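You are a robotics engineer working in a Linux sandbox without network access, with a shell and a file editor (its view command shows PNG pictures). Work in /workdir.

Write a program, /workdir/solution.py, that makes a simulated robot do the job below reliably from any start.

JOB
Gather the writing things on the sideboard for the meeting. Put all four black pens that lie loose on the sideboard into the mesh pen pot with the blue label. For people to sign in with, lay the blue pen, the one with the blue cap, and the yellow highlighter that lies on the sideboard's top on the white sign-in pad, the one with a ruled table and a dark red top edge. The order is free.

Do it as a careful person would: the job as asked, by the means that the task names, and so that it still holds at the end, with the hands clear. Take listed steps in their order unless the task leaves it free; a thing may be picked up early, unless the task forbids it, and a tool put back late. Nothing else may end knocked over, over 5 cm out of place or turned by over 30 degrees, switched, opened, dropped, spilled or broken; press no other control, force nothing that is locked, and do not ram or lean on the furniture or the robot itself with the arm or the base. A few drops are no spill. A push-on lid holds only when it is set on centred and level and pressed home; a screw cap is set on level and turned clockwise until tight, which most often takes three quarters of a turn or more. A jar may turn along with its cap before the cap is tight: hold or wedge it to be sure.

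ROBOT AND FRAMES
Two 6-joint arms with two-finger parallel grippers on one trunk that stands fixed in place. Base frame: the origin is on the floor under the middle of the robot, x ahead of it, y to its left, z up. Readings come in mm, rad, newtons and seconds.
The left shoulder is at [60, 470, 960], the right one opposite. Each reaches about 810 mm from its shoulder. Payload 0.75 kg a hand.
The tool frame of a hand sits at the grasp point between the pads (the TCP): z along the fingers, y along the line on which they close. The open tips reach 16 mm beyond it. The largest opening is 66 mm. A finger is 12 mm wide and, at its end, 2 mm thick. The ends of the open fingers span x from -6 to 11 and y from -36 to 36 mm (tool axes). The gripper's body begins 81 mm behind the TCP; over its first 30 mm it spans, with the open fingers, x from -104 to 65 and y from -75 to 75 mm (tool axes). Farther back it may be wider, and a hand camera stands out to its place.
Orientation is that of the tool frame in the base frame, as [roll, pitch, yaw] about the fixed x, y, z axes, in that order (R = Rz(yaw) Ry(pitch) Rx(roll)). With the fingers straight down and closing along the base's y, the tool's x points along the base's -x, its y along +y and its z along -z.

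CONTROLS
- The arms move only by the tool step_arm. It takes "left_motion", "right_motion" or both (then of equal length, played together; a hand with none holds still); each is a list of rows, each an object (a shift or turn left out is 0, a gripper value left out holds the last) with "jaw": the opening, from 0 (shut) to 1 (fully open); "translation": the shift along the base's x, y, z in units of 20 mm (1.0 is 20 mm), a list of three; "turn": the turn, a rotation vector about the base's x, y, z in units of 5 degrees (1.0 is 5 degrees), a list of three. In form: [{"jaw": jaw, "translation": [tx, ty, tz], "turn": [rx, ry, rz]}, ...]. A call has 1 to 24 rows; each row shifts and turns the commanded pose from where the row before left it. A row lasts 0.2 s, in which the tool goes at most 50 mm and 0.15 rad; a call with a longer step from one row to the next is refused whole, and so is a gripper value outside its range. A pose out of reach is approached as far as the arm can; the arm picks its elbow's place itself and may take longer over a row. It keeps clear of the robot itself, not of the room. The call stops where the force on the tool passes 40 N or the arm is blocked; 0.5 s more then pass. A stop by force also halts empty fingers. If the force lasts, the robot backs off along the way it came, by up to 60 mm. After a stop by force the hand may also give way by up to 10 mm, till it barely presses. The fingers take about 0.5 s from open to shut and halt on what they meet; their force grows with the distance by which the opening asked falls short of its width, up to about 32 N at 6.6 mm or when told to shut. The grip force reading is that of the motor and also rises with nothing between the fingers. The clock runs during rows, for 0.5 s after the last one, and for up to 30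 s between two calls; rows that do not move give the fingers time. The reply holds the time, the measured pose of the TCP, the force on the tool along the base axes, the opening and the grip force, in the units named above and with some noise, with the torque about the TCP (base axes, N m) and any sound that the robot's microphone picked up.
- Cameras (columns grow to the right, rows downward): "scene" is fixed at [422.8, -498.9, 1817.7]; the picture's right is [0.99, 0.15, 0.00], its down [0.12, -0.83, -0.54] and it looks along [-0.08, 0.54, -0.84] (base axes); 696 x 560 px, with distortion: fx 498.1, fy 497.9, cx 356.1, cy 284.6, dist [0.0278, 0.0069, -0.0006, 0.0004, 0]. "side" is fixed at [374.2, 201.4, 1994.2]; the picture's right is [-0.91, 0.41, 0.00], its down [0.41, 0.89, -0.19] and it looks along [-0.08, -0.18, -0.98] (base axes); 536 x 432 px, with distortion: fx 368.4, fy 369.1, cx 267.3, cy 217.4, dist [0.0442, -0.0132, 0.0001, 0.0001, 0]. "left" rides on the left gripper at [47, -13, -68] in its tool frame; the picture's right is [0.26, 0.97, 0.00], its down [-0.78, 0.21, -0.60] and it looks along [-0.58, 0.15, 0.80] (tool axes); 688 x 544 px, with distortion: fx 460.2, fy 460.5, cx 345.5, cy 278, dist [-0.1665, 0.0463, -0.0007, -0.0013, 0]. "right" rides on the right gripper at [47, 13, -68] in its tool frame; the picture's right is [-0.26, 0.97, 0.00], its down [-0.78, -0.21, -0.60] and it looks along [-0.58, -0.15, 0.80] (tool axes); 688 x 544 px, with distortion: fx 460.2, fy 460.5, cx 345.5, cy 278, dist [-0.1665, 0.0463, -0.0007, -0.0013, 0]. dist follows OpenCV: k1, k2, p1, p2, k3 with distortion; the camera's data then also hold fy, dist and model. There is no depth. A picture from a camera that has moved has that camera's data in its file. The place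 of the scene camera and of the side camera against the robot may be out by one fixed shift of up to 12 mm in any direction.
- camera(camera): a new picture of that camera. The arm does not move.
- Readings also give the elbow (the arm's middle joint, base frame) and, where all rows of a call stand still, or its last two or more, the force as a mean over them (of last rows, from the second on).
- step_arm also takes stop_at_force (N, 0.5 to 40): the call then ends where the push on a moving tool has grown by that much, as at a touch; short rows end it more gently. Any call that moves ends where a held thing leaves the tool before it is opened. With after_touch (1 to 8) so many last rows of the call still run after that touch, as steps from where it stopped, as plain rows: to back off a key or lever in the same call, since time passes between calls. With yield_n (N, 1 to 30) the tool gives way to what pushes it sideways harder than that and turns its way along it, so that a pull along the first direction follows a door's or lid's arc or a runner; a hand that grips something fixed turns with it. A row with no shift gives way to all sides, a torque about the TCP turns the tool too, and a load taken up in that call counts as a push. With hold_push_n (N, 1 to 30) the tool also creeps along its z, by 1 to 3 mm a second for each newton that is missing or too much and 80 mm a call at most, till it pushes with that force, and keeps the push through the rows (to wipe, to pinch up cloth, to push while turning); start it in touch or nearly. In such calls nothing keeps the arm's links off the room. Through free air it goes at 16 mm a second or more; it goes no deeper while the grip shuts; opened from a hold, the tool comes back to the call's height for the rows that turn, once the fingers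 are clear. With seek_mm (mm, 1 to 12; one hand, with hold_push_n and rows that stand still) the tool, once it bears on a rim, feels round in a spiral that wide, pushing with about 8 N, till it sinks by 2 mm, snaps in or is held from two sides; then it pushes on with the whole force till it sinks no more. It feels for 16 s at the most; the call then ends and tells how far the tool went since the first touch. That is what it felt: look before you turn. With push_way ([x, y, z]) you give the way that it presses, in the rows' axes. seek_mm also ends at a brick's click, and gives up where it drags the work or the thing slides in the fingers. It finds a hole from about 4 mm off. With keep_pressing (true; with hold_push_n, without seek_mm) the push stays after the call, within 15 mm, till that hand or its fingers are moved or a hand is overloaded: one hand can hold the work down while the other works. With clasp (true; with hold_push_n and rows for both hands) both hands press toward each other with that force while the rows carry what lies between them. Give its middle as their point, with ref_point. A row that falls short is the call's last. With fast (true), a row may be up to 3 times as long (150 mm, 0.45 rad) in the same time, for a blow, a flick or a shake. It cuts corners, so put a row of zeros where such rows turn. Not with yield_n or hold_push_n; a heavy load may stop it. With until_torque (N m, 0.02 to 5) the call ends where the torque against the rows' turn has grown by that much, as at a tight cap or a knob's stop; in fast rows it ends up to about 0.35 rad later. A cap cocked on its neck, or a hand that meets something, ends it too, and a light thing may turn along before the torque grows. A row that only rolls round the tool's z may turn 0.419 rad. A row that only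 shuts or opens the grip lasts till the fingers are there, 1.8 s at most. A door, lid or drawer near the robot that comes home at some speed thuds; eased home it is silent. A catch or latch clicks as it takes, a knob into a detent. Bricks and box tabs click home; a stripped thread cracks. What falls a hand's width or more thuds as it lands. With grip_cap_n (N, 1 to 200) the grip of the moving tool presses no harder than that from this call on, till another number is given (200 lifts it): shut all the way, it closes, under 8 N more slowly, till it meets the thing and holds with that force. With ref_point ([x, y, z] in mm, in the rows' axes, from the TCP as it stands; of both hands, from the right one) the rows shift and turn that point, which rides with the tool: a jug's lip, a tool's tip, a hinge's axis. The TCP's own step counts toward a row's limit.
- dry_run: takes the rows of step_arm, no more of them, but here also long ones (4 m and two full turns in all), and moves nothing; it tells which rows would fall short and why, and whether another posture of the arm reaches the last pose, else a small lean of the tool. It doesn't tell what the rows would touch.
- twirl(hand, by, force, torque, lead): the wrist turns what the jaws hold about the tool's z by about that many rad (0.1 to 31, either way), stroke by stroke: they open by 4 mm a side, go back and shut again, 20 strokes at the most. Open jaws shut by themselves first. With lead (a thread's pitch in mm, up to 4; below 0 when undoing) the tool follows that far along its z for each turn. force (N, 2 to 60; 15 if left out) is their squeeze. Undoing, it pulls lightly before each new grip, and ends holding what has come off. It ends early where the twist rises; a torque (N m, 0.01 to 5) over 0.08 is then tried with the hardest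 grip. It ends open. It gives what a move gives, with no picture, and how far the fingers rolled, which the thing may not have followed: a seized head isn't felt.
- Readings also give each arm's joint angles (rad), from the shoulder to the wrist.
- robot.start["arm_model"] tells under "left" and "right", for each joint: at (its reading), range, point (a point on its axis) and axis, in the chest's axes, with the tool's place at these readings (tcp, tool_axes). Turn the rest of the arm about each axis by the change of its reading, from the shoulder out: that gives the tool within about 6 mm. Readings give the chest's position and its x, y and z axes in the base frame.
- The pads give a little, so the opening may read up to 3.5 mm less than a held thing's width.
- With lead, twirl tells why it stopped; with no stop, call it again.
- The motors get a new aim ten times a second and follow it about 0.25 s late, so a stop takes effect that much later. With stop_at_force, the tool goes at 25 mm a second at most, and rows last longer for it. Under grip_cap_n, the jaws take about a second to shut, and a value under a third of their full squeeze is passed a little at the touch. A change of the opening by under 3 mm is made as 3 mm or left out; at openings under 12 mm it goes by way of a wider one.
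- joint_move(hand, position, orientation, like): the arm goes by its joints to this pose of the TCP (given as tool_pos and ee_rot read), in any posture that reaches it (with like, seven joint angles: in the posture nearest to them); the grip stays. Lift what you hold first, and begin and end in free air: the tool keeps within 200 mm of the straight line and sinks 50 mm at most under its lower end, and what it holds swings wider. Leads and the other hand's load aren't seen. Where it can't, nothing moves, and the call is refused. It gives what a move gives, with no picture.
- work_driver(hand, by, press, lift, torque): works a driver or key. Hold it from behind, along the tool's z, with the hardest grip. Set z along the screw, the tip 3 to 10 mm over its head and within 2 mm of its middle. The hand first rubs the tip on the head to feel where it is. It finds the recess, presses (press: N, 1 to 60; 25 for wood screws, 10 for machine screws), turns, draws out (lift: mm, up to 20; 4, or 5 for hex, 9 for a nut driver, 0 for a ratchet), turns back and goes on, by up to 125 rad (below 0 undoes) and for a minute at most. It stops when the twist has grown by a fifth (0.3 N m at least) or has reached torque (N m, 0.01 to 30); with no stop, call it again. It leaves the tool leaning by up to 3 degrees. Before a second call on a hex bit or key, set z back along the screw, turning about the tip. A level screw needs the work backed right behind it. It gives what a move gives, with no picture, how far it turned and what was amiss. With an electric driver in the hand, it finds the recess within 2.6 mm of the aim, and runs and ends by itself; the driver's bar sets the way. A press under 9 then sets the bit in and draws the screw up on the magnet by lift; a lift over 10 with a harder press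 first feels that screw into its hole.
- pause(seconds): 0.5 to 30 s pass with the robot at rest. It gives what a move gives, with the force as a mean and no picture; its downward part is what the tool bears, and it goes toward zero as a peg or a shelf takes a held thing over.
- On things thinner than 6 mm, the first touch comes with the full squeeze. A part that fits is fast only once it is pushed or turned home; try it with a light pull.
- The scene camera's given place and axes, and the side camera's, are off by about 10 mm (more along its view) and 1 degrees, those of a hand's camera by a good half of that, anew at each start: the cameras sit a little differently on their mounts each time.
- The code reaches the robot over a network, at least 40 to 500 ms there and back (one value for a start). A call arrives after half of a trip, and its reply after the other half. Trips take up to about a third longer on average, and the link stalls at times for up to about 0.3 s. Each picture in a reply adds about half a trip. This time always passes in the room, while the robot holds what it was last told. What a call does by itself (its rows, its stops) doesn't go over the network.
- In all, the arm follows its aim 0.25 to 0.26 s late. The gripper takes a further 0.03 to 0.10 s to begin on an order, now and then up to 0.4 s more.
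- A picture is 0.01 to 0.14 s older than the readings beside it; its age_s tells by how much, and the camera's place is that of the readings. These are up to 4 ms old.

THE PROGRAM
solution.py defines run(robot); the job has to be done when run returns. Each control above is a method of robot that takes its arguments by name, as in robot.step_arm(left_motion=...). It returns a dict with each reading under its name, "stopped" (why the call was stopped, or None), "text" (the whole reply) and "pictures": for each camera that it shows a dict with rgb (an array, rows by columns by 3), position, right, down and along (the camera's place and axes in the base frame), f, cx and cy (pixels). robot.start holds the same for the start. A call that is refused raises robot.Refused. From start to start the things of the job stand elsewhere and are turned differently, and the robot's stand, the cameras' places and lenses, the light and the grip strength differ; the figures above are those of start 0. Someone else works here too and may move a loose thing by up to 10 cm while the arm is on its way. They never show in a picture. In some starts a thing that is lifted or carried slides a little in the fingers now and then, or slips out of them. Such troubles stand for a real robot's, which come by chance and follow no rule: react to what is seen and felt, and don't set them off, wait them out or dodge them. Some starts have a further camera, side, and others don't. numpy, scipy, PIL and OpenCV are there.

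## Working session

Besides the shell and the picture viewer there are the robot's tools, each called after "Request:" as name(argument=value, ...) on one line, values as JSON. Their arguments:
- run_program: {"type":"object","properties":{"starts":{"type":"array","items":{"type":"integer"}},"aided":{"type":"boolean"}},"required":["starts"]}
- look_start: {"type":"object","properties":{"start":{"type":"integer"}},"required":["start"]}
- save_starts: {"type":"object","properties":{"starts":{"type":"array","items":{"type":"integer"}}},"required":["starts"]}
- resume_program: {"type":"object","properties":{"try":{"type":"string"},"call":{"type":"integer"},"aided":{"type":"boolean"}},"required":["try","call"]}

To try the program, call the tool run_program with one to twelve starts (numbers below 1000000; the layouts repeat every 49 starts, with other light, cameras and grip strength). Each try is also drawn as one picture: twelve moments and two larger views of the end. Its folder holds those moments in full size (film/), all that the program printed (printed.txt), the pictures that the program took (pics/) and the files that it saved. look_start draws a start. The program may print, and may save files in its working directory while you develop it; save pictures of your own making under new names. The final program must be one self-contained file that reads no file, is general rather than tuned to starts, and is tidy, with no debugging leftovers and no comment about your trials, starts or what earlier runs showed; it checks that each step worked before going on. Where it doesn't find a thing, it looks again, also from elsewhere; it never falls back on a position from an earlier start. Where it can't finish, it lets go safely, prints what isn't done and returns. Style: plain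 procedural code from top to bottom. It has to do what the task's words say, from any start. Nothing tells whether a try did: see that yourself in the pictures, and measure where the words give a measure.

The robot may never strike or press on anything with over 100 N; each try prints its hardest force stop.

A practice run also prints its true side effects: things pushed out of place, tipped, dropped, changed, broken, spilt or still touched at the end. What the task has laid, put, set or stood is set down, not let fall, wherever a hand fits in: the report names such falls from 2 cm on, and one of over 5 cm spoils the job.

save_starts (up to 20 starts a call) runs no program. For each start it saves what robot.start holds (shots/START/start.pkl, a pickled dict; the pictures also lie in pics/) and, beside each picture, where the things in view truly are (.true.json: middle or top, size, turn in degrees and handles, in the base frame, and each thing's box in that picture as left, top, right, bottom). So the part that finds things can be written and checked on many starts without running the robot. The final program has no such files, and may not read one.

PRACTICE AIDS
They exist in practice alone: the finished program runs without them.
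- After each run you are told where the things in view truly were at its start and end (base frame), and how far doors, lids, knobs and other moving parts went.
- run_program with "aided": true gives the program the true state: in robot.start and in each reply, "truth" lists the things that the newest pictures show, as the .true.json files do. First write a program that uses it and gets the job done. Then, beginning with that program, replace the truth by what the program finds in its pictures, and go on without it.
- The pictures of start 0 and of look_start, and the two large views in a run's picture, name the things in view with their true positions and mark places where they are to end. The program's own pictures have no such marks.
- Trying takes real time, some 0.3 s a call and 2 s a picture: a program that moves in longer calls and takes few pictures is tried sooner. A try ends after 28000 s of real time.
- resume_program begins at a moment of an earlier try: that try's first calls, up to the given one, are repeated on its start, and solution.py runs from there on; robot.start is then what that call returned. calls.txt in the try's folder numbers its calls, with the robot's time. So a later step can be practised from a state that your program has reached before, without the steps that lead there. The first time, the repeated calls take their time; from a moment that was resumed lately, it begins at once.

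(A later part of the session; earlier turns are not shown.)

```bash
cd /workdir && cat src/g_plan.py src/y_main.py
```

```text
# ---------------------------------------------------------------- planning

def raised(frame, height):
    return pose((0, 0, height)) @ frame


def clearance(points, pots=None):
    """How far points keep from the wall and from the pots, which are taken as solids."""
    gaps = [WALL - apply(np.linalg.inv(state["top"]), points)[:, 0].max()]
    for pot in state["pots"] if pots is None else pots:
        radius, height = pot_size(pot)
        gaps.append(np.maximum(np.linalg.norm(points[:, :2] - pot["at"], axis=1) - radius,
                               points[:, 2] - state["table"] - height).min())
    return min(gaps)


def straying(points):
    """How deep points reach into the spaces at the sideboard's two ends, where tall things stand."""
    x, y, z = apply(np.linalg.inv(state["top"]), points).T
    depths = [np.min([side * y - start, x - front, TALLEST - z], axis=0).max() for side, start, front in CLUTTER]
    return max(0.0, *depths)


def grip_on(kind, along, pitch, flip=False, roll=0.0):
    """The tool's pose in a lying thing's frame, with the fingertips down at the surface that it lies on."""
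    corner = (0.85 + 5.15 * np.clip(pitch / (20 * DEG), -1, 1), 0, TIP_Z)
    lift = (RADIUS[kind] + 3.3) * abs(np.sin(roll)) - RADIUS[kind]
    tip = (along, -lift * np.tan(roll) * (-1 if flip else 1), lift)
    return hand_pose(tip, np.pi * flip, pitch, roll) @ pose(np.negative(corner))


def spares_cap(kind, grip):
    x, _, z = apply(grip, np.linspace(FINGER_CUTS[0, :2], FINGER_CUTS[1, :2], 50).reshape(-1, 3)).T
    return BARREL[kind][0] + 4 < x[z < 5].min() and x[z < 5].max() < BARREL[kind][1] - 4


def tool_merit(hand, tool, pots=None):
    """1 where a pose at the surface, also when lifted, is well within reach and clear; below 0 where it won't do."""
    shape = state[hand]["shape"]
    if np.linalg.norm(apply(tool, (0, 0, -shape[5])) - shape[:3]) > shape[3] + shape[4] + 30:
        return -1.0
    margin = min(joint_margin(hand, raised(tool, height)) for height in (0, 35))
    if margin < 0.04:
        return -1.0
    points = apply(tool, state["hand points"])
    over_top = points[state["hand points"][:, 2] < -60, 2].min() - state["table"]
    return min((margin - 0.04) / 0.16, (clearance(points, pots) - 8) / 12, (over_top - 13) / 6, 1 - straying(points) / 12)


def side_gaps(thing, along):
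    """Free room for a finger on a thing's right and on its left at a place along it."""
    to_thing = np.linalg.inv(thing["place"])
    points = [np.c_[apply(to_thing, axis_points(other["kind"], other["place"]))[:, :2], np.full(31, RADIUS[other["kind"]])]
              for other in state["things"] if other is not thing]
    if not on_pad(apply(thing["place"], (along, 0, 0))):
        edge = apply(to_thing @ state["pad"], pad_marks(False)[0])
        points.append(np.c_[edge[:, :2], np.full(len(edge), 3.0)])
    x, y, size = np.concatenate(points + [np.zeros((0, 3))]).T
    gaps = abs(y) - size - RADIUS[thing["kind"]]
    return [np.min(gaps[(abs(x - along) < 14) & (side * y > 0)], initial=30.0) for side in (-1, 1)]


def pick_plans(hand, thing, alongs, pitches, flips, pots=None):
    """Ways to pick a thing up, best first. The first of the places along it and of the pitches are liked best."""
    plans = []
    for along, pitch, flip, roll in itertools.product(alongs, pitches, flips, (0, -7, 7, -13, 13, -20, 20, -30, 30)):
        grip = grip_on(thing["kind"], along, pitch * DEG, flip, roll * DEG)
        tool = thing["place"] @ grip
        merit = spares_cap(thing["kind"], grip) and tool_merit(hand, tool, pots)
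        if merit > 0:
            backward = max(0, tool[0, 0])
            failed = sum(np.linalg.norm(pose_gap(tool, other) * (1, 1, 1, 100, 100, 100)) < 15 for other in state["failed"])
            merit -= ((roll / 25) ** 2 + abs(along - alongs[0]) / 200 + abs(pitch - pitches[0]) / 300
                      + max(0, 8 - min(side_gaps(thing, along))) / 50 + backward / 3 + failed / 4)
            plans.append({"hand": hand, "thing": thing, "grip": grip, "merit": merit, "along": along,
                          "angles": (np.pi * flip, pitch * DEG, roll * DEG)})
    return sorted(plans, key=lambda plan: -plan["merit"])


def best_of(plans):
    return max(filter(None, plans), key=lambda plan: plan["merit"], default=None)


def stand_in_pot(hand, grip, spot):
    """The best pose for a pen, held like this, cap down in the pot and leaning away from the hand; and its merit."""
    pot, best = state["pots"][0], (0.0, None)
    pots = [dict(pot, full=False)] + state["pots"][1:]
    aside = POT_SPOTS[spot % len(POT_SPOTS)]
    spin = np.pi * (grip[2, 2] < 0)  # puts the hand on the pot's near side
    for swing, lean in itertools.product((0, -15, 15, -30, 30, -45, 45, 60, 75), (15, 8, 20, 0)):
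        floor = pose((*pot["at"], state["table"] + POT_FLOOR + 4), (0, 0, heading(state["top"]) + swing * DEG))
        place = floor @ pose((-14, aside, 0)) @ turn("y", (90 + lean) * DEG) @ pose((-LENGTH[BLACK], 0, 0), (spin, 0, 0))
        margin = min(joint_margin(hand, raised(place @ grip, height)) for height in (0, 60, POT_HEIGHT + 20))
        points = apply(place @ grip, state["hand points"])
        merit = (min((margin - 0.05) / 0.15, (clearance(points, pots) - 5) / 10, 1 - straying(points) / 12)
                 * (1 - abs(swing) / 300 - abs(lean - 15) / 100))
        best = max(best, (merit, place), key=lambda option: option[0])
    return best


def nearer_hand(point):
    return min(HANDS, key=lambda hand: np.linalg.norm(state[hand]["shape"][:2] - point[:2]))


def plan_into_pot(pen):
    """Take a pen by its tail and stand it in the pot. The plan keeps clear of pens that may stand there by then."""
    hand, plans = nearer_hand(state["pots"][0]["at"]), []
    for plan in pick_plans(hand, pen, (24, 17), (35, 25), (False,), [dict(pot, full=True) for pot in state["pots"]])[:4]:
        merit, place = stand_in_pot(hand, plan["grip"], state["in pot"])
        if place is not None:
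            plans.append(dict(plan, merit=plan["merit"] + merit - 1, place=place, into="pot"))
    return best_of(plans)


def pad_places(thing, spacing):
    """Places on the pad that are clear of the other things, each with its distances from the pad's ends and sides."""
    kind, to_pad = thing["kind"], np.linalg.inv(state["pad"])
    taken = [axis_points(other["kind"], to_pad @ other["place"])[::2] for other in state["things"] if other is not thing]
    taken = np.concatenate(taken + [[(1e4, 0, 0)]])
    for x, y, yaw in itertools.product((-85, -68, -50, -25, 0, 40), range(-84, 85, 12), range(-180, 180, 15)):
        place = pose((x, y, RADIUS[kind]), (0, 0, yaw * DEG)) @ pose((-LENGTH[kind] / 2, 0, 0))
        points = axis_points(kind, place)[::3]
        inside = (PAD_HALF - abs(points[:, :2])).min(0)
        if inside[1] > 0 and np.linalg.norm(points[:, None] - taken, axis=2).min() > spacing:
            yield state["pad"] @ place, inside


def plan_onto_pad(thing, places):
    """The best way for either hand to carry a thing to one of these (cost, place) pairs."""
    alongs = {YELLOW: (62, 58, 66, 52, 72), BLUE: (70, 52, 86), BLACK: (70, 52, 86, 95, 99, 30)}[thing["kind"]]
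    pitches = (0, 8, -8, 15, -15, 22, -22, 30, -30, 38, 45)
    plans = [plan for hand in HANDS for plan in pick_plans(hand, thing, alongs, pitches, (False, True))]
    places, best = sorted(places, key=lambda option: option[0]), None
    for plan in sorted(plans, key=lambda plan: -plan["merit"]):
        for cost, place in places:
            if best and plan["merit"] - cost < best["merit"] + 0.03:
                break
            merit = tool_merit(plan["hand"], place @ plan["grip"])
            if merit > 0:
                best = best_of([best, dict(plan, merit=plan["merit"] + merit - 1 - cost, place=place, into="pad")])
    return best


def plan_regrip(pen):
    """Lay a pen on the pad where its tail can be taken well."""
    hand, grip, places = nearer_hand(state["pots"][0]["at"]), grip_on(BLACK, 24, 35 * DEG), []
    for place, inside in pad_places(pen, 23):
        merit = tool_merit(hand, place @ grip) if inside[1] > 18 and place[0, 0] > 0.8 else 0
        if merit > 0.6:
            swing = wrapped(heading(place) - heading(state["pad"]))
            way = np.linalg.norm(place[:2, 3] - state["pots"][0]["at"])
            places.append((1 - merit + way / 1000 + abs(swing) / 3 + max(0, 10 - inside[0]) / 200, place))
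    return plan_onto_pad(pen, places)


def plan_signing(thing):
    """Lay a thing near the pad's middle. A place at its edge serves only to hand the thing on."""
    places = []
    for place, inside in pad_places(thing, 35):
        off_middle = np.linalg.norm(middle_of(dict(thing, place=place)) - state["pad"][:3, 3])
        swing = wrapped(heading(place) - heading(thing["place"]))
        if inside.min() > (20 if on_pad(middle_of(thing)) else 0):
            places.append((off_middle / 250 + abs(swing) / 8 + max(0, 30 - inside.min()) / 40, place))
    return plan_onto_pad(thing, places)


def things_of(kind):
    return [thing for thing in state["things"] if thing["kind"] == kind and not thing.get("lost")]


def lacking(kind):
    """Tells whether a thing of this kind is unaccounted for."""
    return len(things_of(kind)) + state["in pot"] * (kind == BLACK) < COUNT[kind]


def laid_out(kind):
    return any(on_pad(axis_points(kind, thing["place"]), RADIUS[kind] + 4) for thing in things_of(kind))


def next_plan():
    """First free the awkward black pens while the pot is empty, then fill the pot, and at last lay out the pad."""
    if state["pot found"]:
        direct = [(pen, plan_into_pot(pen)) for pen in things_of(BLACK)]
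        awkward = [pen for pen, plan in direct if not plan or (plan["merit"] < 0.3 and not on_pad(middle_of(pen)))]
        plan = best_of(map(plan_regrip, awkward)) or best_of(plan for _, plan in direct)
        if plan:
            return plan
    for kind in (YELLOW, BLUE):
        plan = not laid_out(kind) and best_of(map(plan_signing, things_of(kind)))
        if plan:
            return plan
    return None


# ---------------------------------------------------------------- the job

def take_bearings():
    """Find the pad with a room camera and calibrate both arms on it."""
    for attempt in range(5):
        views = room_views()
        state["pad"] = match_pad(views[attempt % len(views)])
        state["top"] = raised(state["pad"], -PAD_THICK)
        state["table"] = state["top"][2, 3]
        try:
            for hand in HANDS:
                rest(other_hand(hand))
                calibrate(hand, 7 + attempt)
            return
        except Trouble as trouble:
            print(f"Trying again, as {trouble}.")
            withdraw()
    raise Trouble("the arms couldn't be calibrated on the pad")


def withdraw():
    for hand in HANDS:
        try:
            rest(hand)
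        except Trouble as trouble:
            print(f"The {hand} hand isn't drawn back, as {trouble}.")


def look_for_pots(views):
    """Add a look across the pad from either side to these pictures, and find the pots in them."""
    for hand in HANDS:
        try:
            rest(other_hand(hand))
            watch(hand)
            views.append(look(hand))
        except Trouble as trouble:
            print(f"A look failed: {trouble}.")
        find_pots(views)
        if state["pot found"]:
            return


def missing():
    return any(map(lacking, COUNT)) or not state["pot found"]


def search_top(near, attempt):
    """Look along the top, outward from a place, until all things are found. Each attempt looks from another side."""
    ahead, aside, swing = ((-50, 0, 0), (-75, 45, 20), (-30, -40, -20))[attempt % 3]
    spots = apply(state["top"], [(ahead, aside + y, 0) for y in (-280, -170, -40, 110, 260, 410, 520)])
    state["least score"] = 0.45 if attempt < 1 else 0.35
    views = []
    for spot in sorted(spots, key=lambda spot: np.linalg.norm(spot - near) + 150 * (nearer_hand(spot) != nearer_hand(near))):
        if not missing():
            break
        try:
            views.append(survey(spot, swing * DEG))
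        except Trouble as trouble:
            print(f"A look failed: {trouble}.")
    if not state["pot found"]:
        look_for_pots(views)


def left_to_do():
    todo = [f"the {kind} isn't on the pad" for kind in (BLUE, YELLOW) if not laid_out(kind)]
    loose = max(len(things_of(BLACK)), COUNT[BLACK] - state["in pot"])
    return todo + [f"{loose} of the black pens weren't put into the pot"] * (loose > 0)


def work():
    take_bearings()
    look_for_pots(state["left"]["views"] + state["right"]["views"])
    near, searches = apply(state["top"], (0, 420, 0)), 0
    for _ in range(MOST_STEPS):
        try:
            if missing() and searches < 3:
                searches += 1
                search_top(near, searches - 1)
                continue
            plan = next_plan()
            if plan is None:
                for spot in apply(state["top"], [(-50, -200, 0), (-30, 20, 0)]):
                    survey(spot)
                if next_plan() is None and not (missing() and searches < 3):
                    return
                continue
            near, searches = middle_of(plan["thing"]), searches * missing()
            carry_out(plan)
        except Trouble as trouble:
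            print(f"Trying again, as {trouble}.")


def run(robot):
    state.update({"robot": robot, "reading": robot.start, "pots": [], "pot found": False, "things": [], "in pot": 0,
                  "misses": 0, "failed": [], "hand points": hand_points(20)})
    for hand in HANDS:
        set_up_arm(hand, robot.start)
    try:
        work()
    except Trouble as trouble:
        print(f"Giving up, as {trouble}.")
    withdraw()
    print("Not done: " + "; ".join(left_to_do()) + "." if left_to_do() else "The job is done.")
```

```bash
cd /workdir && cat src/h_act.py src/z_wrap.py; grep -v "   pots" runs/018_start65/out.txt | tail -90
```

```text
# ---------------------------------------------------------------- getting about

def opening(hand):
    return state["reading"][hand + "_opening"]


def lifted(hand, tool, way):
    """A pose raised by so much, or by as much as the arm reaches."""
    while way > 0 and joint_margin(hand, raised(tool, way)) < 0.03:
        way -= 10
    return raised(tool, max(way, 0))


def clear_swing(hand, here, there, carried):
    """The ends of the lowest swing between two poses that keeps the hand and its load clear, if there is one."""
    points = np.concatenate([hand_points(opening(hand)), carried])
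    for height in range(0, 320, 20):
        ends = [lifted(hand, end, state["table"] + height - apply(end, points)[:, 2].min()) for end in (here, there)]
        swept = [apply(pose_at(hand, q), points) for q in np.linspace(*(joints_for(hand, end) for end in ends), 20)]
        gaps = [min(clearance(each), each[:, 2].min() - state["table"] - 15) for each in swept]
        strays = [straying(each) for each in swept]
        if min(gaps) > 5 and min(gaps[3:-3]) > 18 and max(strays) <= max(strays[0], strays[-1]) + 2:
            return ends
    return None


def clear_way(hand, tool, carried):
    """One clear swing to a pose, or else two by way of a stop nearer to the pad's front."""
    here, front = true_pose(hand), apply(state["top"], (-PAD_HALF[0], 0, 0))
    stops = [pose((front - end[:3, 3]) * (0.35, 0.35, 0)) @ end for end in (here, tool)]
    for way in [(here, tool)] + [(here, stop, tool) for stop in stops if joint_margin(hand, stop) > 0.05]:
        swings = [clear_swing(hand, start, end, carried) for start, end in zip(way, way[1:])]
        if all(swings):
            return swings
    raise Trouble("there is no clear way")


def travel(hand, tool, carried=np.zeros((0, 3)), jaw=None):
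    """Go to a pose by a way that keeps the hand, and the points that it carries, clear of the things."""
    for start, end in clear_way(hand, tool, carried):
        if start[2, 3] > true_pose(hand)[2, 3] + 3:
            move(hand, start)
        move(hand, end, straight=False, jaw=jaw)
    if end[2, 3] > tool[2, 3] + 3:
        move(hand, tool)


def viewpoint(hand, target, distance, yaw, pitch, roll=0.0):
    """The clear, reachable pose nearest to the one asked for from which a hand's camera sees the target."""
    points, best = hand_points(JAW_MAX), (np.inf, None)
    for farther, swing, tip, lean in itertools.product(
            (0, 30, 70, 120), (0, -15, 15, -35, 35, 180), (0, -10, 10, -20, 20, 35), (0, -12, 12)):
        cost = farther / 3 + abs(swing) + abs(tip) + abs(lean)
        if cost < best[0]:
            tool = viewing_pose(hand, target, distance + farther, yaw + swing * DEG, pitch + tip * DEG, roll + lean * DEG)
            placed = apply(tool, points)
            if (joint_margin(hand, tool) > 0.06 and clearance(placed) > 15 and not straying(placed)
                    and placed[:, 2].min() > state["table"] + 40):
                best = (cost, tool)
    if best[1] is None:
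        raise Trouble(f"the {hand} hand can't look there")
    return best[1]


def other_hand(hand):
    return HANDS[1 - HANDS.index(hand)]


def station(hand, tool):
    if np.linalg.norm(true_pose(hand)[:3, 3] - tool[:3, 3]) > 35:
        travel(hand, tool, jaw=JAW_MAX)


def rest(hand):
    """Draw a hand back, high and clear of the sideboard."""
    station(hand, hand_pose(state[hand]["shape"][:3] + (170, 0, 240)))


def watch(hand):
    """Hold a hand over its own side of the pad, with its camera looking across to the other side."""
    side = 1 if hand == "left" else -1
    station(hand, viewpoint(hand, apply(state["top"], (-90, -side * 280, 70)), 560, heading(state["top"]) - side * 80 * DEG, 38 * DEG))


# ---------------------------------------------------------------- keeping track

def room_views():
    return [look(name) for name in state["robot"].start["pictures"] if name not in HANDS]


def follow_pad(view):
    """Check the pad's place in a hand camera's picture, and find it anew if it was moved."""
    if find_edges(view, view["pose"], state["pad"], 2, True)[1] > 200 and trace_pad(view, view["pose"], state["pad"])[2] < 0.6:
        for pad in [state["pad"]] + [match_pad(each) for each in room_views()]:
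            camera, _, share = trace_pad(view, catch_pad(view, pad), pad)
            if share > 0.7:
                pad = view["pose"] @ np.linalg.inv(camera) @ pad
                state["pad"] = pose((*pad[:2, 3], state["table"] + PAD_THICK), (0, 0, heading(pad)))
                return


def find_pots(views):
    """List the pots in these pictures, if the blue-labelled one is among them. That one comes first."""
    places = pots_in(views, state["top"][:3, 3], 460, 0.55)
    blue = [label_blue(views, at) for at in places]
    state["pot found"] = max(blue, default=0) > 0.02
    if state["pot found"]:
        state["pots"] = [{"at": places[i], "full": bool(rank or state["in pot"])} for rank, i in enumerate(np.argsort(blue)[::-1])]


def follow_pots(view, least):
    """Note which pots a picture shows, and where one has been moved to if it fits at least that well there."""
    for pot in state["pots"]:
        pot["seen"] = bool(pots_in([view], pot["at"], 8, 0.52))
        for at in pots_in([view], pot["at"], 120, least)[:1]:
            if all(np.linalg.norm(at - other["at"]) > (8 if other is pot else 60) for other in state["pots"]):
                pot.update(at=at, seen=True)


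def apart(thing, other):
    ends = [axis_points(each["kind"], each["place"])[[4, 26], :2] for each in (thing, other)]
    return np.linalg.norm(ends[0] - ends[1], axis=1).max()


def notice(view, middle, reach):
    """Bring what is known of the pad, the pots and the loose things up to date from a hand camera's picture.

    A thing that isn't seen where it should be counts as lost, but its place is kept clear until it is missed again.
    """
    follow_pad(view)
    follow_pots(view, 0.72)
    view, known = without_pots(view), state["things"]
    found = highlighters_in(view, middle, reach)
    found += [pen for pen in pens_in(view, middle, reach) if all(gap_between(pen, other) > 8 for other in found)
              and (pen["score"] > state["least score"] or any(apart(pen, old) < 25 for old in known))]
    state["things"] = found = [thing for thing in found if on_top(middle_of(thing))]
    for old in known:
        in_sight = (np.linalg.norm(old["place"][:2, 3] - middle[:2]) < reach - 5
                    and sample(view["free"], project(view, axis_points(old["kind"], old["place"])[1:23])[None]).min() > 0.99)
        if all(gap_between(old, thing) > 6 for thing in found) and not (in_sight and old.get("lost")):
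            state["things"] = state["things"] + [dict(old, lost=True) if in_sight else old]
    state["things"] = [thing for thing in state["things"] if not thing.get("lost") or lacking(thing["kind"])]
    return found


def survey(spot, swing=0.0):
    """Look at a spot on the top from above with the nearer hand."""
    hand = nearer_hand(spot)
    rest(other_hand(hand))
    travel(hand, viewpoint(hand, spot, 280, heading(state["top"]) + swing, 0.0), jaw=JAW_MAX)
    view = look(hand)
    notice(view, spot, 180)
    return view


# ---------------------------------------------------------------- handling

def set_jaw(hand, width):
    play(hand, [{"jaw": width / JAW_MAX}, {}])


def holds(plan):
    return -4.0 < opening(plan["hand"]) - 2 * RADIUS[plan["thing"]["kind"]] < 3.5


def check_hold(plan):
    if not holds(plan):
        raise Trouble(f"the {plan['thing']['kind']} isn't in the fingers")


def load_of(plan):
    return axis_points(plan["thing"]["kind"], np.linalg.inv(plan["grip"]))


def look_closely(plan):
    """Look at a thing from just above its grip, or else from higher up, and take its place from that picture."""
    hand, thing, (yaw, pitch, roll) = plan["hand"], plan["thing"], plan["angles"]
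    target = middle_of(thing) - 20 * thing["place"][:3, 0] * (thing["kind"] == BLACK)
    for distance, tip in ((185, min(pitch, 25 * DEG)), (240, -10 * DEG)):
        travel(hand, viewpoint(hand, target, distance, heading(thing["place"]) + yaw, tip, roll), jaw=JAW_MAX)
        found = [each for each in notice(look(hand), target, distance / 2) if each["kind"] == thing["kind"]]
        if any(apart(each, thing) < 15 for each in found) or (found and thing["kind"] != BLACK):
            return min(found, key=lambda each: apart(each, thing))
    state["things"] = [dict(each, lost=True) if each is thing else each for each in state["things"]]
    raise Trouble(f"the {thing['kind']} isn't where it was")


def pick(plan):
    """Come down astride a lying thing, shut the fingers on it and lift it."""
    hand, thing = plan["hand"], plan["thing"]
    room = [np.clip((gap - 2.0) / 2, 0.7, 5.0) for gap in side_gaps(thing, plan["along"])]
    tool = thing["place"] @ pose((0, (room[1] - room[0]) / 2, 0)) @ plan["grip"]
    set_jaw(hand, 2 * RADIUS[thing["kind"]] + sum(room))
    travel(hand, raised(tool, 30))
    for height in (21, 13, -1.5 - 1.5 * min(state["misses"], 3)):
        move(hand, raised(tool, height), pace=8)
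    state["things"] = [each for each in state["things"] if each is not thing]
    state["misses"] += 1
    set_jaw(hand, 0)
    check_hold(plan)
    move(hand, raised(true_pose(hand), 25), pace=10)
    check_hold(plan)
    state["misses"] = 0


def lay(plan):
    """Lay a held thing down and draw the fingers off it."""
    hand, kind, tool = plan["hand"], plan["thing"]["kind"], plan["place"] @ plan["grip"]
    travel(hand, raised(tool, 28), load_of(plan))
    for height in (17, 8, -0.5):
        check_hold(plan)
        move(hand, raised(tool, height), pace=8)
    set_jaw(hand, 2 * RADIUS[kind] + 8)
    state["things"].append({"kind": kind, "place": plan["place"]})
    move(hand, lifted(hand, true_pose(hand), 45), pace=15)


def way_into_pot(hand, grip, spot):
    """The tool's poses from over the pot's opening down to where a held pen reaches its floor."""
    _, place = stand_in_pot(hand, grip, spot)
    if place is None:
        raise Trouble("the pot is out of reach")
    slant = np.r_[(state["pots"][0]["at"] - apply(place, (LENGTH[BLACK], 0, 0))[:2]) / 170, 1]
    return [pose(height * slant) @ place @ grip for height in (POT_HEIGHT + 15, 60, 35, 17, 0)]


def sink(hand, way):
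    """Go down by these poses unless something holds the hand up. Returns the height that is left."""
    for tool in way:
        move(hand, tool, pace=15)
        if true_pose(hand)[2, 3] > tool[2, 3] + 7:
            break
    return true_pose(hand)[2, 3] - way[-1][2, 3]


def pen_end(hand, grip):
    return apply(true_pose(hand) @ np.linalg.inv(grip), (LENGTH[BLACK], 0, 0))


def insert(plan):
    """Stand a held pen in the pot, at another spot if it lands on the pens that are there.

    The other hand's camera checks the pen and the pot before the pen goes in and before it is let go.
    """
    hand, grip, pot, blocked = plan["hand"], plan["grip"], state["pots"][0], 0
    for _ in range(7):
        aimed_at, (over, *down) = pot["at"], way_into_pot(hand, grip, state["in pot"] + blocked)
        travel(hand, over, load_of(dict(plan, grip=grip)))
        check_hold(plan)
        view = look(other_hand(hand))
        follow_pots(view, 0.55)
        seen = seen_grip(view, true_pose(hand), grip)
        if np.linalg.norm(pen_end(hand, seen) - pen_end(hand, grip)) > 9:
            grip = seen
        elif pot["seen"] and pot["at"] is aimed_at:
            height = sink(hand, down)
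            follow_pots(look(other_hand(hand)), 0.55)
            if height > 12 + 5 * blocked:
                blocked += 1
            elif pot["seen"] and np.linalg.norm(pen_end(hand, grip)[:2] - pot["at"]) < POT_RADIUS:
                set_jaw(hand, 30)
                state["in pot"] += 1
                pot["full"] = True
                move(hand, raised(true_pose(hand), 30) @ pose((0, 0, -30)), pace=15)
                return
            move(hand, over, pace=15)
    state["pot found"] = pot["seen"]
    raise Trouble("the pen couldn't be lined up with the pot")


def let_go(plan):
    """After a trouble, lay down what is still held, on the pad or else where it lay, and lift the fingers clear."""
    hand, thing = plan["hand"], plan["thing"]
    if holds(plan) and state["reading"][hand + "_finger_force"] > 15:
        places = [place for place, inside in pad_places(thing, 30) if inside.min() > 20] + [thing["place"]]
        lay(dict(plan, place=max(places, key=lambda place: tool_merit(hand, place @ plan["grip"]) + place[0, 0] / 5)))
    else:
        set_jaw(hand, min(max(opening(hand) + 6, 20), JAW_MAX))
        move(hand, lifted(hand, true_pose(hand), 40), pace=15)


def carry_out(plan):
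    hand, planned = plan["hand"], plan["thing"]
    by_pot = planned["kind"] == BLACK and hand == nearer_hand(state["pots"][0]["at"])
    (watch if by_pot else rest)(other_hand(hand))
    state["failed"].append(planned["place"] @ plan["grip"])
    plan["thing"] = look_closely(plan)
    if by_pot:
        follow_pots(look(other_hand(hand)), 0.62)
    if apart(plan["thing"], planned) > 15 or tool_merit(hand, plan["thing"]["place"] @ plan["grip"]) < -0.3:
        raise Trouble(f"the {planned['kind']} or the pot has moved")
    try:
        pick(plan)
        (insert if plan["into"] == "pot" else lay)(plan)
    except Trouble:
        let_go(plan)
        raise
    state["failed"].pop()
    if plan["into"] == "pad":
        look_closely(dict(plan, thing=state["things"][-1], angles=(plan["angles"][0], 0.0, 0.0)))


import builtins, pickle, time, traceback
np.set_printoptions(linewidth=200, suppress=True, precision=2, legacy='1.25')
LOG = []
_out = open("out.txt", "w")
def dbg(*a):
    builtins.print(f"[{len(LOG)-1} t{state.get('reading', {}).get('t', 0):.0f}]", *a, file=_out, flush=True)
def print(*a):
    dbg("PRINT", *a); builtins.print(*a)
def snapshot():
    import copy
    s = {k: copy.deepcopy(v) for k, v in state.items() if k not in ("robot", "reading", "left", "right", "hand points") and "view" not in k}
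    for h in HANDS:
        if h in state: s[h] = {k: copy.deepcopy(v) for k, v in state[h].items() if "view" not in k}
    return s
def rel(p):
    return apply(np.linalg.inv(state["top"]), p).round(1)
class Proxy:
    def __init__(self, robot):
        self.robot, self.start, self.Refused = robot, robot.start, robot.Refused
        LOG.append(dict(robot.start, call="start")); self.known = []; self.origin = np.zeros(3)
        for t in robot.start.get("truth") or []:
            if t["name"] == "sign-in pad": self.origin = np.array(t["centre"]) - (0, 0, 4); dbg("true pad", t["centre"])
        self.note(robot.start.get("truth"), quiet=True)
    def note(self, truth, quiet=False):
        out = []
        for t in truth or []:
            if "tilt" not in t: continue
            c = np.array(t["centre"])
            if not any(n == t["name"] and np.abs(c - p).max() < 2.5 for n, p in self.known):
                self.known.append((t["name"], c))
                if t["name"] != "pen cap": out.append(f"{t['name'][:14]} {(c - self.origin).astype(int)} y{t['yaw']:.0f} t{t['tilt']}")
        if out: dbg("      TRUE", "; ".join(out))
    def __getattr__(self, name):
        def call(**kw):
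            r = getattr(self.robot, name)(**kw)
            d = dict(r, call=name, kw=kw)
            if name == "camera":
                d["state"] = {k: v for k, v in state["reading"].items() if k not in ("pictures", "truth", "text")}
                d["snap"] = snapshot()
            LOG.append(d); self.note(r.get("truth"))
            if name == "step_arm":
                extra = [l for l in r["text"].split("\n") if "reach" in l or "sound" in l]
                if extra or r["stopped"]: dbg("   !", r["stopped"], extra)
            return r
        return call
def _wrap(name, after):
    f = globals()[name]
    def g(*a, **k):
        r = f(*a, **k); after(r, *a, **k); return r
    globals()[name] = g
def _moved(r, hand, tool, *a, **k):
    t = true_pose(hand); rd = state["reading"]
    dbg("   move", hand, rel(tool[:3, 3]), "err", (t[:3, 3] - tool[:3, 3]).round(1), "dq", ((read_joints(hand) - joints_for(hand, tool)) * 1000).round().astype(int),
        "F", np.round(rd[hand + "_contact_force"]).astype(int), "open", rd[hand + "_opening"])
def _th(t):
    return f"{t['kind'][:5]} {t.get('score', 0):.2f} {rel(apply(t['place'], (67 if t['kind'] != YELLOW else 62, 0, 0)))} {heading(np.linalg.inv(state['top']) @ t['place']) / DEG:.0f}"
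_wrap("move", _moved)
_wrap("set_jaw", lambda r, hand, w: dbg("   jaw", hand, w, opening(hand), state["reading"][hand + "_finger_force"]))
_wrap("calibrate", lambda r, hand, n: dbg("CALIBRATED", hand, r, len(state[hand]["views"]), state[hand]["errors"]))
_wrap("notice", lambda r, *a: dbg("  notice", a[0]["hand"], "|".join(map(_th, r)), "known", len(state["things"])))
_wrap("find_pots", lambda r, *a: dbg("POTS", [rel((*p["at"], 0))[:2] for p in state["pots"]]))
_wrap("follow_pots", lambda r, *a: dbg("   pots", a[0]["hand"], a[1], [(rel((*p["at"], 0))[:2], p["seen"]) for p in state["pots"]]))
_wrap("next_plan", lambda p: dbg("PLAN", p and (p["hand"], _th(p["thing"]), p["into"], _th(dict(p["thing"], place=p["place"])), round(p["merit"], 2), p["along"], (np.array(p["angles"]) / DEG).round())))
_run = run
def run(robot):
    try:
        _run(Proxy(robot))
    except Exception:
        dbg(traceback.format_exc()); raise
    finally:
        LOG.append({"call": "end", "snap": snapshot(), "views": {h: [{k: v for k, v in w.items() if k not in ("rgb", "log", "free", "layers")} for w in state[h]["views"]] for h in HANDS}})
        pickle.dump(LOG, open("log.pkl", "wb"))
[238 t399]       TRUE highlighter [-27  17  16] y-135 t90; highlighter ca [-61  51  16] y-135 t90
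[238 t401]    move left [-27.2  26.2  23.1] err [-1.7 -1.7  1.5] dq [-3 -3  4  3 -7 -2] F [0 0 6] open 14.3
[239 t402]    jaw left 24.0 24.5 0.1
[240 t404]    move left [-28.7  24.2  69.6] err [-1.5  1.1  2.1] dq [  1 -14  19  -7  -9   5] F [ 0  0 -8] open 24.5
[241 t406]    move left [-94.3  77.3  65.3] err [3.1 0.7 2.7] dq [  4   3 -13   0  10   3] F [ 14 -20  -1] open 66.0
[242 t406]   notice left highl 1.00 [-20.9  15.4  16. ] -45 known 2
[242 t406] PLAN ('right', 'blue  1.00 [-111.3  117.5    4.7] -180', 'pad', 'blue  1.00 [-45.4 -16.6  12.7] 135', 0.6, 70, array([180.,   8.,   0.]))
[243 t413]    move left [-269.   607.8  300.1] err [-0.4 -1.7 -0.7] dq [-11  -4   5   2  -3  -5] F [ 9 -2  9] open 66.0
[244 t418]    move right [-173.2  128.6   89.7] err [-1.2 -1.6 -1.1] dq [ -1 -14  28   3 -16   1] F [-11 -22  -6] open 66.0
[245 t418]   notice right highl 1.00 [-34.1  28.5  16. ] -43|blue  1.00 [-111.   118.     4.7] 180 known 2
[246 t420]    jaw right 16.054697395517163 16.1 0.0
[247 t422]    move right [-113.4  119.7   46.2] err [-0.1 -0.9  0. ] dq [  0  -9  16  -2 -10   2] F [-16 -22  -3] open 16.1
[248 t423]    move right [-113.4  119.7   37.2] err [-0.9 -1.3 -4.2] dq [  0  -5  22   1 -13  -1] F [-14 -22  -5] open 16.1
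[249 t424]    move right [-113.4  119.7   29.2] err [-0.1  0.2  2.4] dq [ 0 -2 -5  1  4 -4] F [3 3 6] open 16.1
[250 t425]    move right [-113.4  119.7   14.7] err [0.8 0.5 9.8] dq [  1 -10 -13  -4  12  -4] F [ 9 14 21] open 16.7
[251 t425]       TRUE gel pen [-113  121    5] y-90 t90; sign-in pad [1 7 4] y-91 t0
[251 t426]    jaw right 0 0.0 25.9
[252 t428]    jaw right 20 19.5 0.0
[253 t429]    move right [-111.4  122.3   64.7] err [-0.4 -0.2 -1.7] dq [  0  -6  16   2 -12   4] F [-17 -26  -7] open 20.1
[253 t429] PRINT Trying again, as the blue pen isn't in the fingers.
[254 t431]    move right [-139.5   96.7  174.9] err [ 3.1  1.6 -3.8] dq [-2 11 -7 -2 -6 -2] F [ 2  3 -7] open 66.0
[255 t431]   notice right blue  0.94 [-110.3  119.     4.7] 180 known 2
[255 t431] PLAN ('right', 'blue  0.94 [-110.3  119.     4.7] 180', 'pad', 'blue  0.94 [-18.5 -48.   12.7] -180', 0.67, 70, array([180.,  22.,   0.]))
[256 t436]    move right [-191.   130.9   73.8] err [-3.1  3.  -3.9] dq [  5  12 -10   8   4   4] F [10 25  3] open 66.0
[257 t436]   notice right highl 1.00 [-33.3  30.3  16. ] -42|blue  0.99 [-108.9  118.5    4.7] 179 known 2
[258 t438]    jaw right 16.255677511160545 16.4 0.1
[259 t440]    move right [-112.3  120.2   47.1] err [-1.4 -1.3 -0.3] dq [  1 -13  25   0 -17   3] F [-13 -20  -3] open 16.4
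[260 t441]    move right [-112.3  120.2   38.1] err [ 0.5 -2.  -0.4] dq [-2 -6 13 -3 -7  6] F [2 3 6] open 16.4
[261 t442]    move right [-112.3  120.2   30.1] err [-0.1 -0.5  0.7] dq [ 0 -3  2  0  0  4] F [2 3 5] open 16.4
[262 t443]    move right [-112.3  120.2   14.1] err [ 0.2  0.9 11.4] dq [  3 -15  -9  -6  10  -3] F [-4 -4 13] open 17.1
[263 t443]       TRUE highlighter [-27  21  16] y-136 t90; highlighter ca [-61  55  16] y-136 t90
[263 t444]    jaw right 0 0.0 24.6
[264 t446]    jaw right 20 19.5 0.0
[265 t448]    move right [-112.3  123.5   61.9] err [-0.6 -1.  -0.3] dq [ 0  2 -4  2 10 -2] F [ 8 13 -2] open 20.1
[265 t448] PRINT Trying again, as the blue pen isn't in the fingers.
[266 t450]    move right [-139.5   96.7  174.9] err [-1.3 -0.4 -1.1] dq [  4 -13  27  -6 -16  -4] F [11 14  3] open 66.0
[267 t450]   notice right blue  1.03 [-109.2  122.1    4.7] 179 known 2
[268 t453]    move right [-139.5  -16.6  173.9] err [-0.5 -2.8 -3.7] dq [-6 -3 17  5 -3 -7] F [16 16  8] open 66.0
[269 t453]   notice right blue  1.01 [-110.   121.4    4.7] 179 known 2
[270 t457]    move right [-139.5 -146.6  173.9] err [ 1.2  0.6 -3.1] dq [ 0  9 -1 -1 -1  0] F [14  9  6] open 66.0
[271 t457]   notice right  known 2
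[272 t461]    move right [-269.  -332.2  300.1] err [-0.4 -1.6  0.7] dq [-15   3  -5   6   8 -12] F [9 2 9] open 66.0
[273 t465]    move left [-139.7  236.3  171.8] err [ 0.6 -0.2  0.6] dq [-2  2 -6  7  3 -1] F [-12  15  -8] open 66.0
[274 t465]   notice left  known 2
[275 t471]    move left [-269.   607.8  300.1] err [-0.2  0.7  0.9] dq [ 6  4 -6 -2  7  3] F [ 8 -1  9] open 66.0
[276 t473]    move right [-139.5 -256.6  173.9] err [-0.3  0.9 -0.8] dq [ 5 -1  4 -3 -4  6] F [ 0 -1  6] open 66.0
[277 t473]   notice right  known 2
[278 t477]    move right [-269.  -332.2  300.1] err [ 0.   1.  -1.7] dq [ 5 -4  9  0 -7  1] F [ 2  2 -8] open 66.0
[279 t480]    move left [-139.7  386.3  171.8] err [ 0.2 -0.6  1.1] dq [-5  1 -5  7  3 -2] F [-11   8  -5] open 66.0
[280 t480]   notice left  known 2
[281 t483]    move left [-139.7  496.3  171.8] err [ 0.5  1.4 -0.1] dq [ 6  1 -1 -2  2  3] F [13 -6  6] open 66.0
[282 t483]   notice left  known 2
[283 t487]    move left [-269.   607.8  300.1] err [-3.4 -2.  -0.6] dq [-14 -11  10   4   2 -11] F [ 3 -2 -8] open 66.0
[284 t490]    move right [-167.1   -3.6  173.9] err [ 0.9 -0.1  0.7] dq [-1  0 -2 -2 -1 -2] F [-11 -14  -6] open 66.0
[285 t490]   notice right highl 1.00 [-28.6  20.7  16. ] -45 known 2
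[285 t490] PLAN ('right', 'blue  1.01 [-110.   121.4    4.7] 179', 'pad', 'blue  1.01 [-18.5 -60.   12.7] -180', 0.66, 70, array([180.,   0.,   7.]))
[286 t495]    move right [-159.5  122.3   97.3] err [ 0.9 -0.1  1.9] dq [ 0  0 -7 -3  4  2] F [-14 -22  -7] open 66.0
[287 t495]   notice right blue  1.00 [-110.1  121.8    4.7] 179 known 2
[288 t498]    jaw right 17.870970827146675 17.7 0.0
[289 t499]    move right [-112.3  121.2   46.9] err [1.4 0.2 2.8] dq [ -3   3 -15   4   9  -6] F [-17 -20  -4] open 17.7
[290 t500]    move right [-112.3  121.2   37.9] err [ 0.5 -0.  -0.9] dq [ 0  5 -6 -1  4  1] F [22 26  4] open 17.7
[291 t501]    move right [-112.3  121.2   29.9] err [-1.2 -0.3 -0.7] dq [ 2 -1  4 -3  1  4] F [20 27  2] open 17.7
[292 t503]    move right [-112.3  121.2   12.4] err [-1.8  0.5  4.1] dq [ 1 -9  4  5  1 -3] F [-6 -7  8] open 18.3
[293 t504]    jaw right 0 8.4 32.3
[294 t504]       TRUE gel pen [-111  123   29] y-91 t90
[294 t507]    move right [-113.5  121.3   40.9] err [ 1.2  0.2 -1.3] dq [ -1  -1   7  -2 -10  -2] F [ 0  0 -8] open 8.4
[295 t507]       TRUE gel pen [-110  123   43] y-91 t90
[295 t508]    move right [-112.3  121.5   56.6] err [ 0.3  0.3 -2.7] dq [  1  -4  16  -2 -16   1] F [-17 -23  -7] open 8.4
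[296 t508]       TRUE gel pen [-20 -57  45] y-90 t89; highlighter [-11   0  16] y-133 t90; highlighter ca [-46  33  16] y-133 t90
[296 t510]    move right [-20.6 -61.5  56.5] err [-1.   2.5 -1.5] dq [ 5  7 -7  0  5  8] F [22 13  3] open 8.4
[297 t510]       TRUE gel pen [-20 -59  40] y-90 t89
[297 t511]    move right [-20.6 -61.5  52.9] err [-1.   0.4 -2.9] dq [ 1  4  4  1 -1  2] F [21 13  3] open 8.4
[298 t511]       TRUE gel pen [-20 -62  32] y-90 t89
[298 t513]    move right [-20.6 -61.5  41.9] err [-0.8 -2.5 -0.6] dq [-4 -1  3  3  6 -5] F [4 3 5] open 8.4
[299 t513]       TRUE gel pen [-19 -60  23] y-90 t90
[299 t514]    move right [-20.6 -61.5  32.9] err [-0.1 -0.8 -0.3] dq [-2 -1  3  2 -1 -3] F [ 1 -1  6] open 8.4
[300 t514]       TRUE gel pen [-19 -60  14] y-90 t90
[300 t515]    move right [-20.6 -61.5  24.4] err [-0.4 -0.  -0.8] dq [ 0  0  3  0 -2  2] F [3 1 6] open 8.4
[301 t516]    jaw right 17.4 17.4 0.0
[302 t518]    move right [-21.4 -61.3  68.3] err [ 1.1 -0.1 -1.4] dq [-1  5 -3 -1  0 -5] F [ 1  1 -8] open 17.4
[303 t520]    move right [-68.  -48.8 104.6] err [ 1.3  0.4 -3.1] dq [-2  7 -2  3 -3 -7] F [17 12  1] open 65.7
[304 t520]   notice right blue  0.79 [-17.6 -62.1  12.7] 179 known 2
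[304 t520] PLAN None
[305 t522]    move right [-139.5 -176.6  173.9] err [ 0.1  1.8 -0.4] dq [ 6  0  1 -2 -6  5] F [14  8  4] open 65.7
[306 t522]   notice right  known 2
[307 t527]    move right [-119.5   43.4  173.9] err [ 1.3 -0.6  2.3] dq [ -3   6 -18   1  10   1] F [-18 -21 -13] open 65.7
[308 t527]   notice right highl 1.00 [-10.5   2.2  16. ] -43|blue  0.52 [-16.  -57.8  12.7] 175 known 2
[308 t527] PLAN None
[309 t533]    move right [-269.  -332.2  300.1] err [ 0.7 -0.7  1.9] dq [ -5   6 -12   0   8  -3] F [10  2  9] open 65.7
[309 t533] PRINT The job is done.
```

```bash
cd /workdir && cat dev.py ed.py && cat t68.py | head -50 && ls runs | tail -30
```

```text
import glob,pickle,json,sys,time
import numpy as np
np.set_printoptions(linewidth=200,suppress=True,precision=2)
exec(compile(''.join(open(f).read() for f in sorted(glob.glob('/workdir/src/[a-y]_*.py'))),'sol','exec'))
def load_start(s):
    st=pickle.load(open(f'/workdir/shots/{s}/start.pkl','rb')); state.clear(); state['reading']=st
    for h in HANDS: set_up_arm(h,st)
    return st
def truth(s):
    th={}
    for f in glob.glob(f'/workdir/shots/{s}/pics/*.true.json'):
        for t in json.load(open(f))['things']: th[(t['name'],tuple(t['centre']))]=t
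    return list(th.values())
def true_pad(s):
    return pose(np.array([t for t in truth(s) if t['name']=='sign-in pad'][0]['centre'])+(0,0,4))
def tile(ims,cols,out):
    h=max(i.shape[0] for i in ims); w=max(i.shape[1] for i in ims)
    ims=[np.pad(i if i.ndim==3 else np.dstack([i]*3),((0,h-i.shape[0]),(0,w-i.shape[1]),(0,0))) for i in ims]
    while len(ims)%cols: ims.append(np.zeros_like(ims[0]))
    cv2.imwrite(out,np.vstack([np.hstack(ims[i:i+cols]) for i in range(0,len(ims),cols)])[:,:,::-1].astype(np.uint8))
def load_run(run):
    L=pickle.load(open(f'/workdir/runs/{run}/log.pkl','rb')); state.clear(); state['reading']=L[0]
    for h in HANDS: set_up_arm(h,L[0])
    return L
def view_of(d):
    state['reading']=d.get('state',d); (c,p),=d['pictures'].items(); return make_view(c,p)
def restore(d):
    """State as it was at a logged camera call."""
    for k,v in d['snap'].items():
        if k in HANDS: state[k].update(v)
        else: state[k]=v
def final_views(run,hand=None):
    L=load_run(run); restore(L[-1]); out=[]
    for i,d in enumerate(L):
        if d['call']=='camera' and (hand is None or d['kw']['camera']==hand):
            v=view_of(d); v['i']=i; out.append(v)
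    return L,out
def ortho(v,centre,half,step=1.0,z=None):
    fr=pose((centre[0],centre[1],state['table']+5 if z is None else z)); px=plane_pixels(v,fr,half,step)
    im=sample(v['rgb'],px)*(0.4+0.6*sample(v['free'],px))[...,None]
    return np.ascontiguousarray(np.rot90(im[::-1])).astype(np.uint8)
def run_views(run):
    """Hand views of an aided run after calibration, each with the true pens in the world frame."""
    L=load_run(run); restore(L[-1]); tp=[t for t in L[0]['truth'] if t['name']=='sign-in pad'][0]
    if 'top' not in state: state['top']=state['pad']@pose((0,0,-8))
    G=state['top']@pose(-np.array(tp['centre'])+(0,0,4)); pad=state['pad']; out=[]
    for i,d in enumerate(L):
        if d['call']=='camera' and d['kw']['camera'] in HANDS and state[d['kw']['camera']]['tips'] is not None:
            v=view_of(d); v['i']=i; v['run']=run; v['pens']=[]; v['pad']=pad; v['top']=state['top']
            v['pots']=[{'at':apply(G,t['centre'])[:2],'full':True} for t in L[0]['truth'] if t['name']=='blue-labelled pen pot']+[{'at':apply(state['top'],(143,-148,0))[:2],'full':True}]
            for t in d['truth']:
                if t['name']=='gel pen' and abs(t['tilt']-90)<4 and t['centre'][2]<916:
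                    v['pens'].append((G@pose(t['centre'],(0,0,(t['yaw']-90)*DEG))@pose((-67,0,0))))
            v['caps']=[apply(G,t['centre']) for t in d['truth'] if t['name']=='pen cap']
            out.append(v)
    return out
def sub(f,a,b):
    f='/workdir/src/'+f; s=open(f).read(); assert s.count(a)==1,(f,a,s.count(a)); open(f,'w').write(s.replace(a,b))
def cut(f,a,b,new):
    f='/workdir/src/'+f; s=open(f).read(); i=s.index(a); j=s.index(b,i) if b else len(s); open(f,'w').write(s[:i]+new+s[j:])
import re,glob,numpy as np,collections
rows=[]
for f in sorted(glob.glob('runs/01[1-9]*/out.txt')+glob.glob('runs/02*/out.txt')):
    plan=None; last=None; lines=open(f).read().split('\n'); fake=False
    for i,l in enumerate(lines):
        m=re.search(r"PLAN \('(\w+)', '(.....).*, (\d+), array\((.*)\)\)",l)
        if m: plan=(m[2],int(m[3]),m[4].replace(' ','')); fake=False
        if 'FAULT move' in l: fake=True
        m=re.search(r"move \w+ .* err \[(.*?)\] dq .* F \[(.*?)\] open (.*)",l)
        if m: last=(np.array(m[1].split(),float),np.array(m[2].split(),float),float(m[3]))
        m=re.search(r"jaw \w+ (\S+) (\S+) (\S+)",l)
        if m and float(m[1])==0:
            lost=any('left the tool' in x or "isn't in the fingers" in x for x in lines[i:i+5])
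            rows.append((plan[0],plan[1] if not fake else -1,plan[2],float(m[2]),float(m[3]),last[0][2],last[1][2],round(last[2]-pre,1),lost,f[5:-8]))
        elif m: pre=float(m[2])
by=collections.defaultdict(list)
for r in rows: by[r[:2]].append(r)
for k in sorted(by):
    o=np.array([r[3] for r in by[k]]); z=np.array([r[5] for r in by[k]])
    print(k,len(o),'open',np.percentile(o,[0,10,50,90,100]).round(1),'zerr',np.percentile(z,[0,50,100]).round(1))
for r in rows:
    if r[0]=='black' and (r[1] in(70,52,-1) or r[8]): print(r)
013_start62
013_start63
014_start2
014_start3
014_start5
014_start8
015_start5
016_start10
016_start19
016_start21
016_start25
017_start101
017_start102
017_start108
017_start111
017_start50
017_start65
017_start70
017_start78
017_start80
017_start83
017_start86
017_start87
018_start108
018_start122
018_start135
018_start50
018_start65
018_start78
018_start87
```

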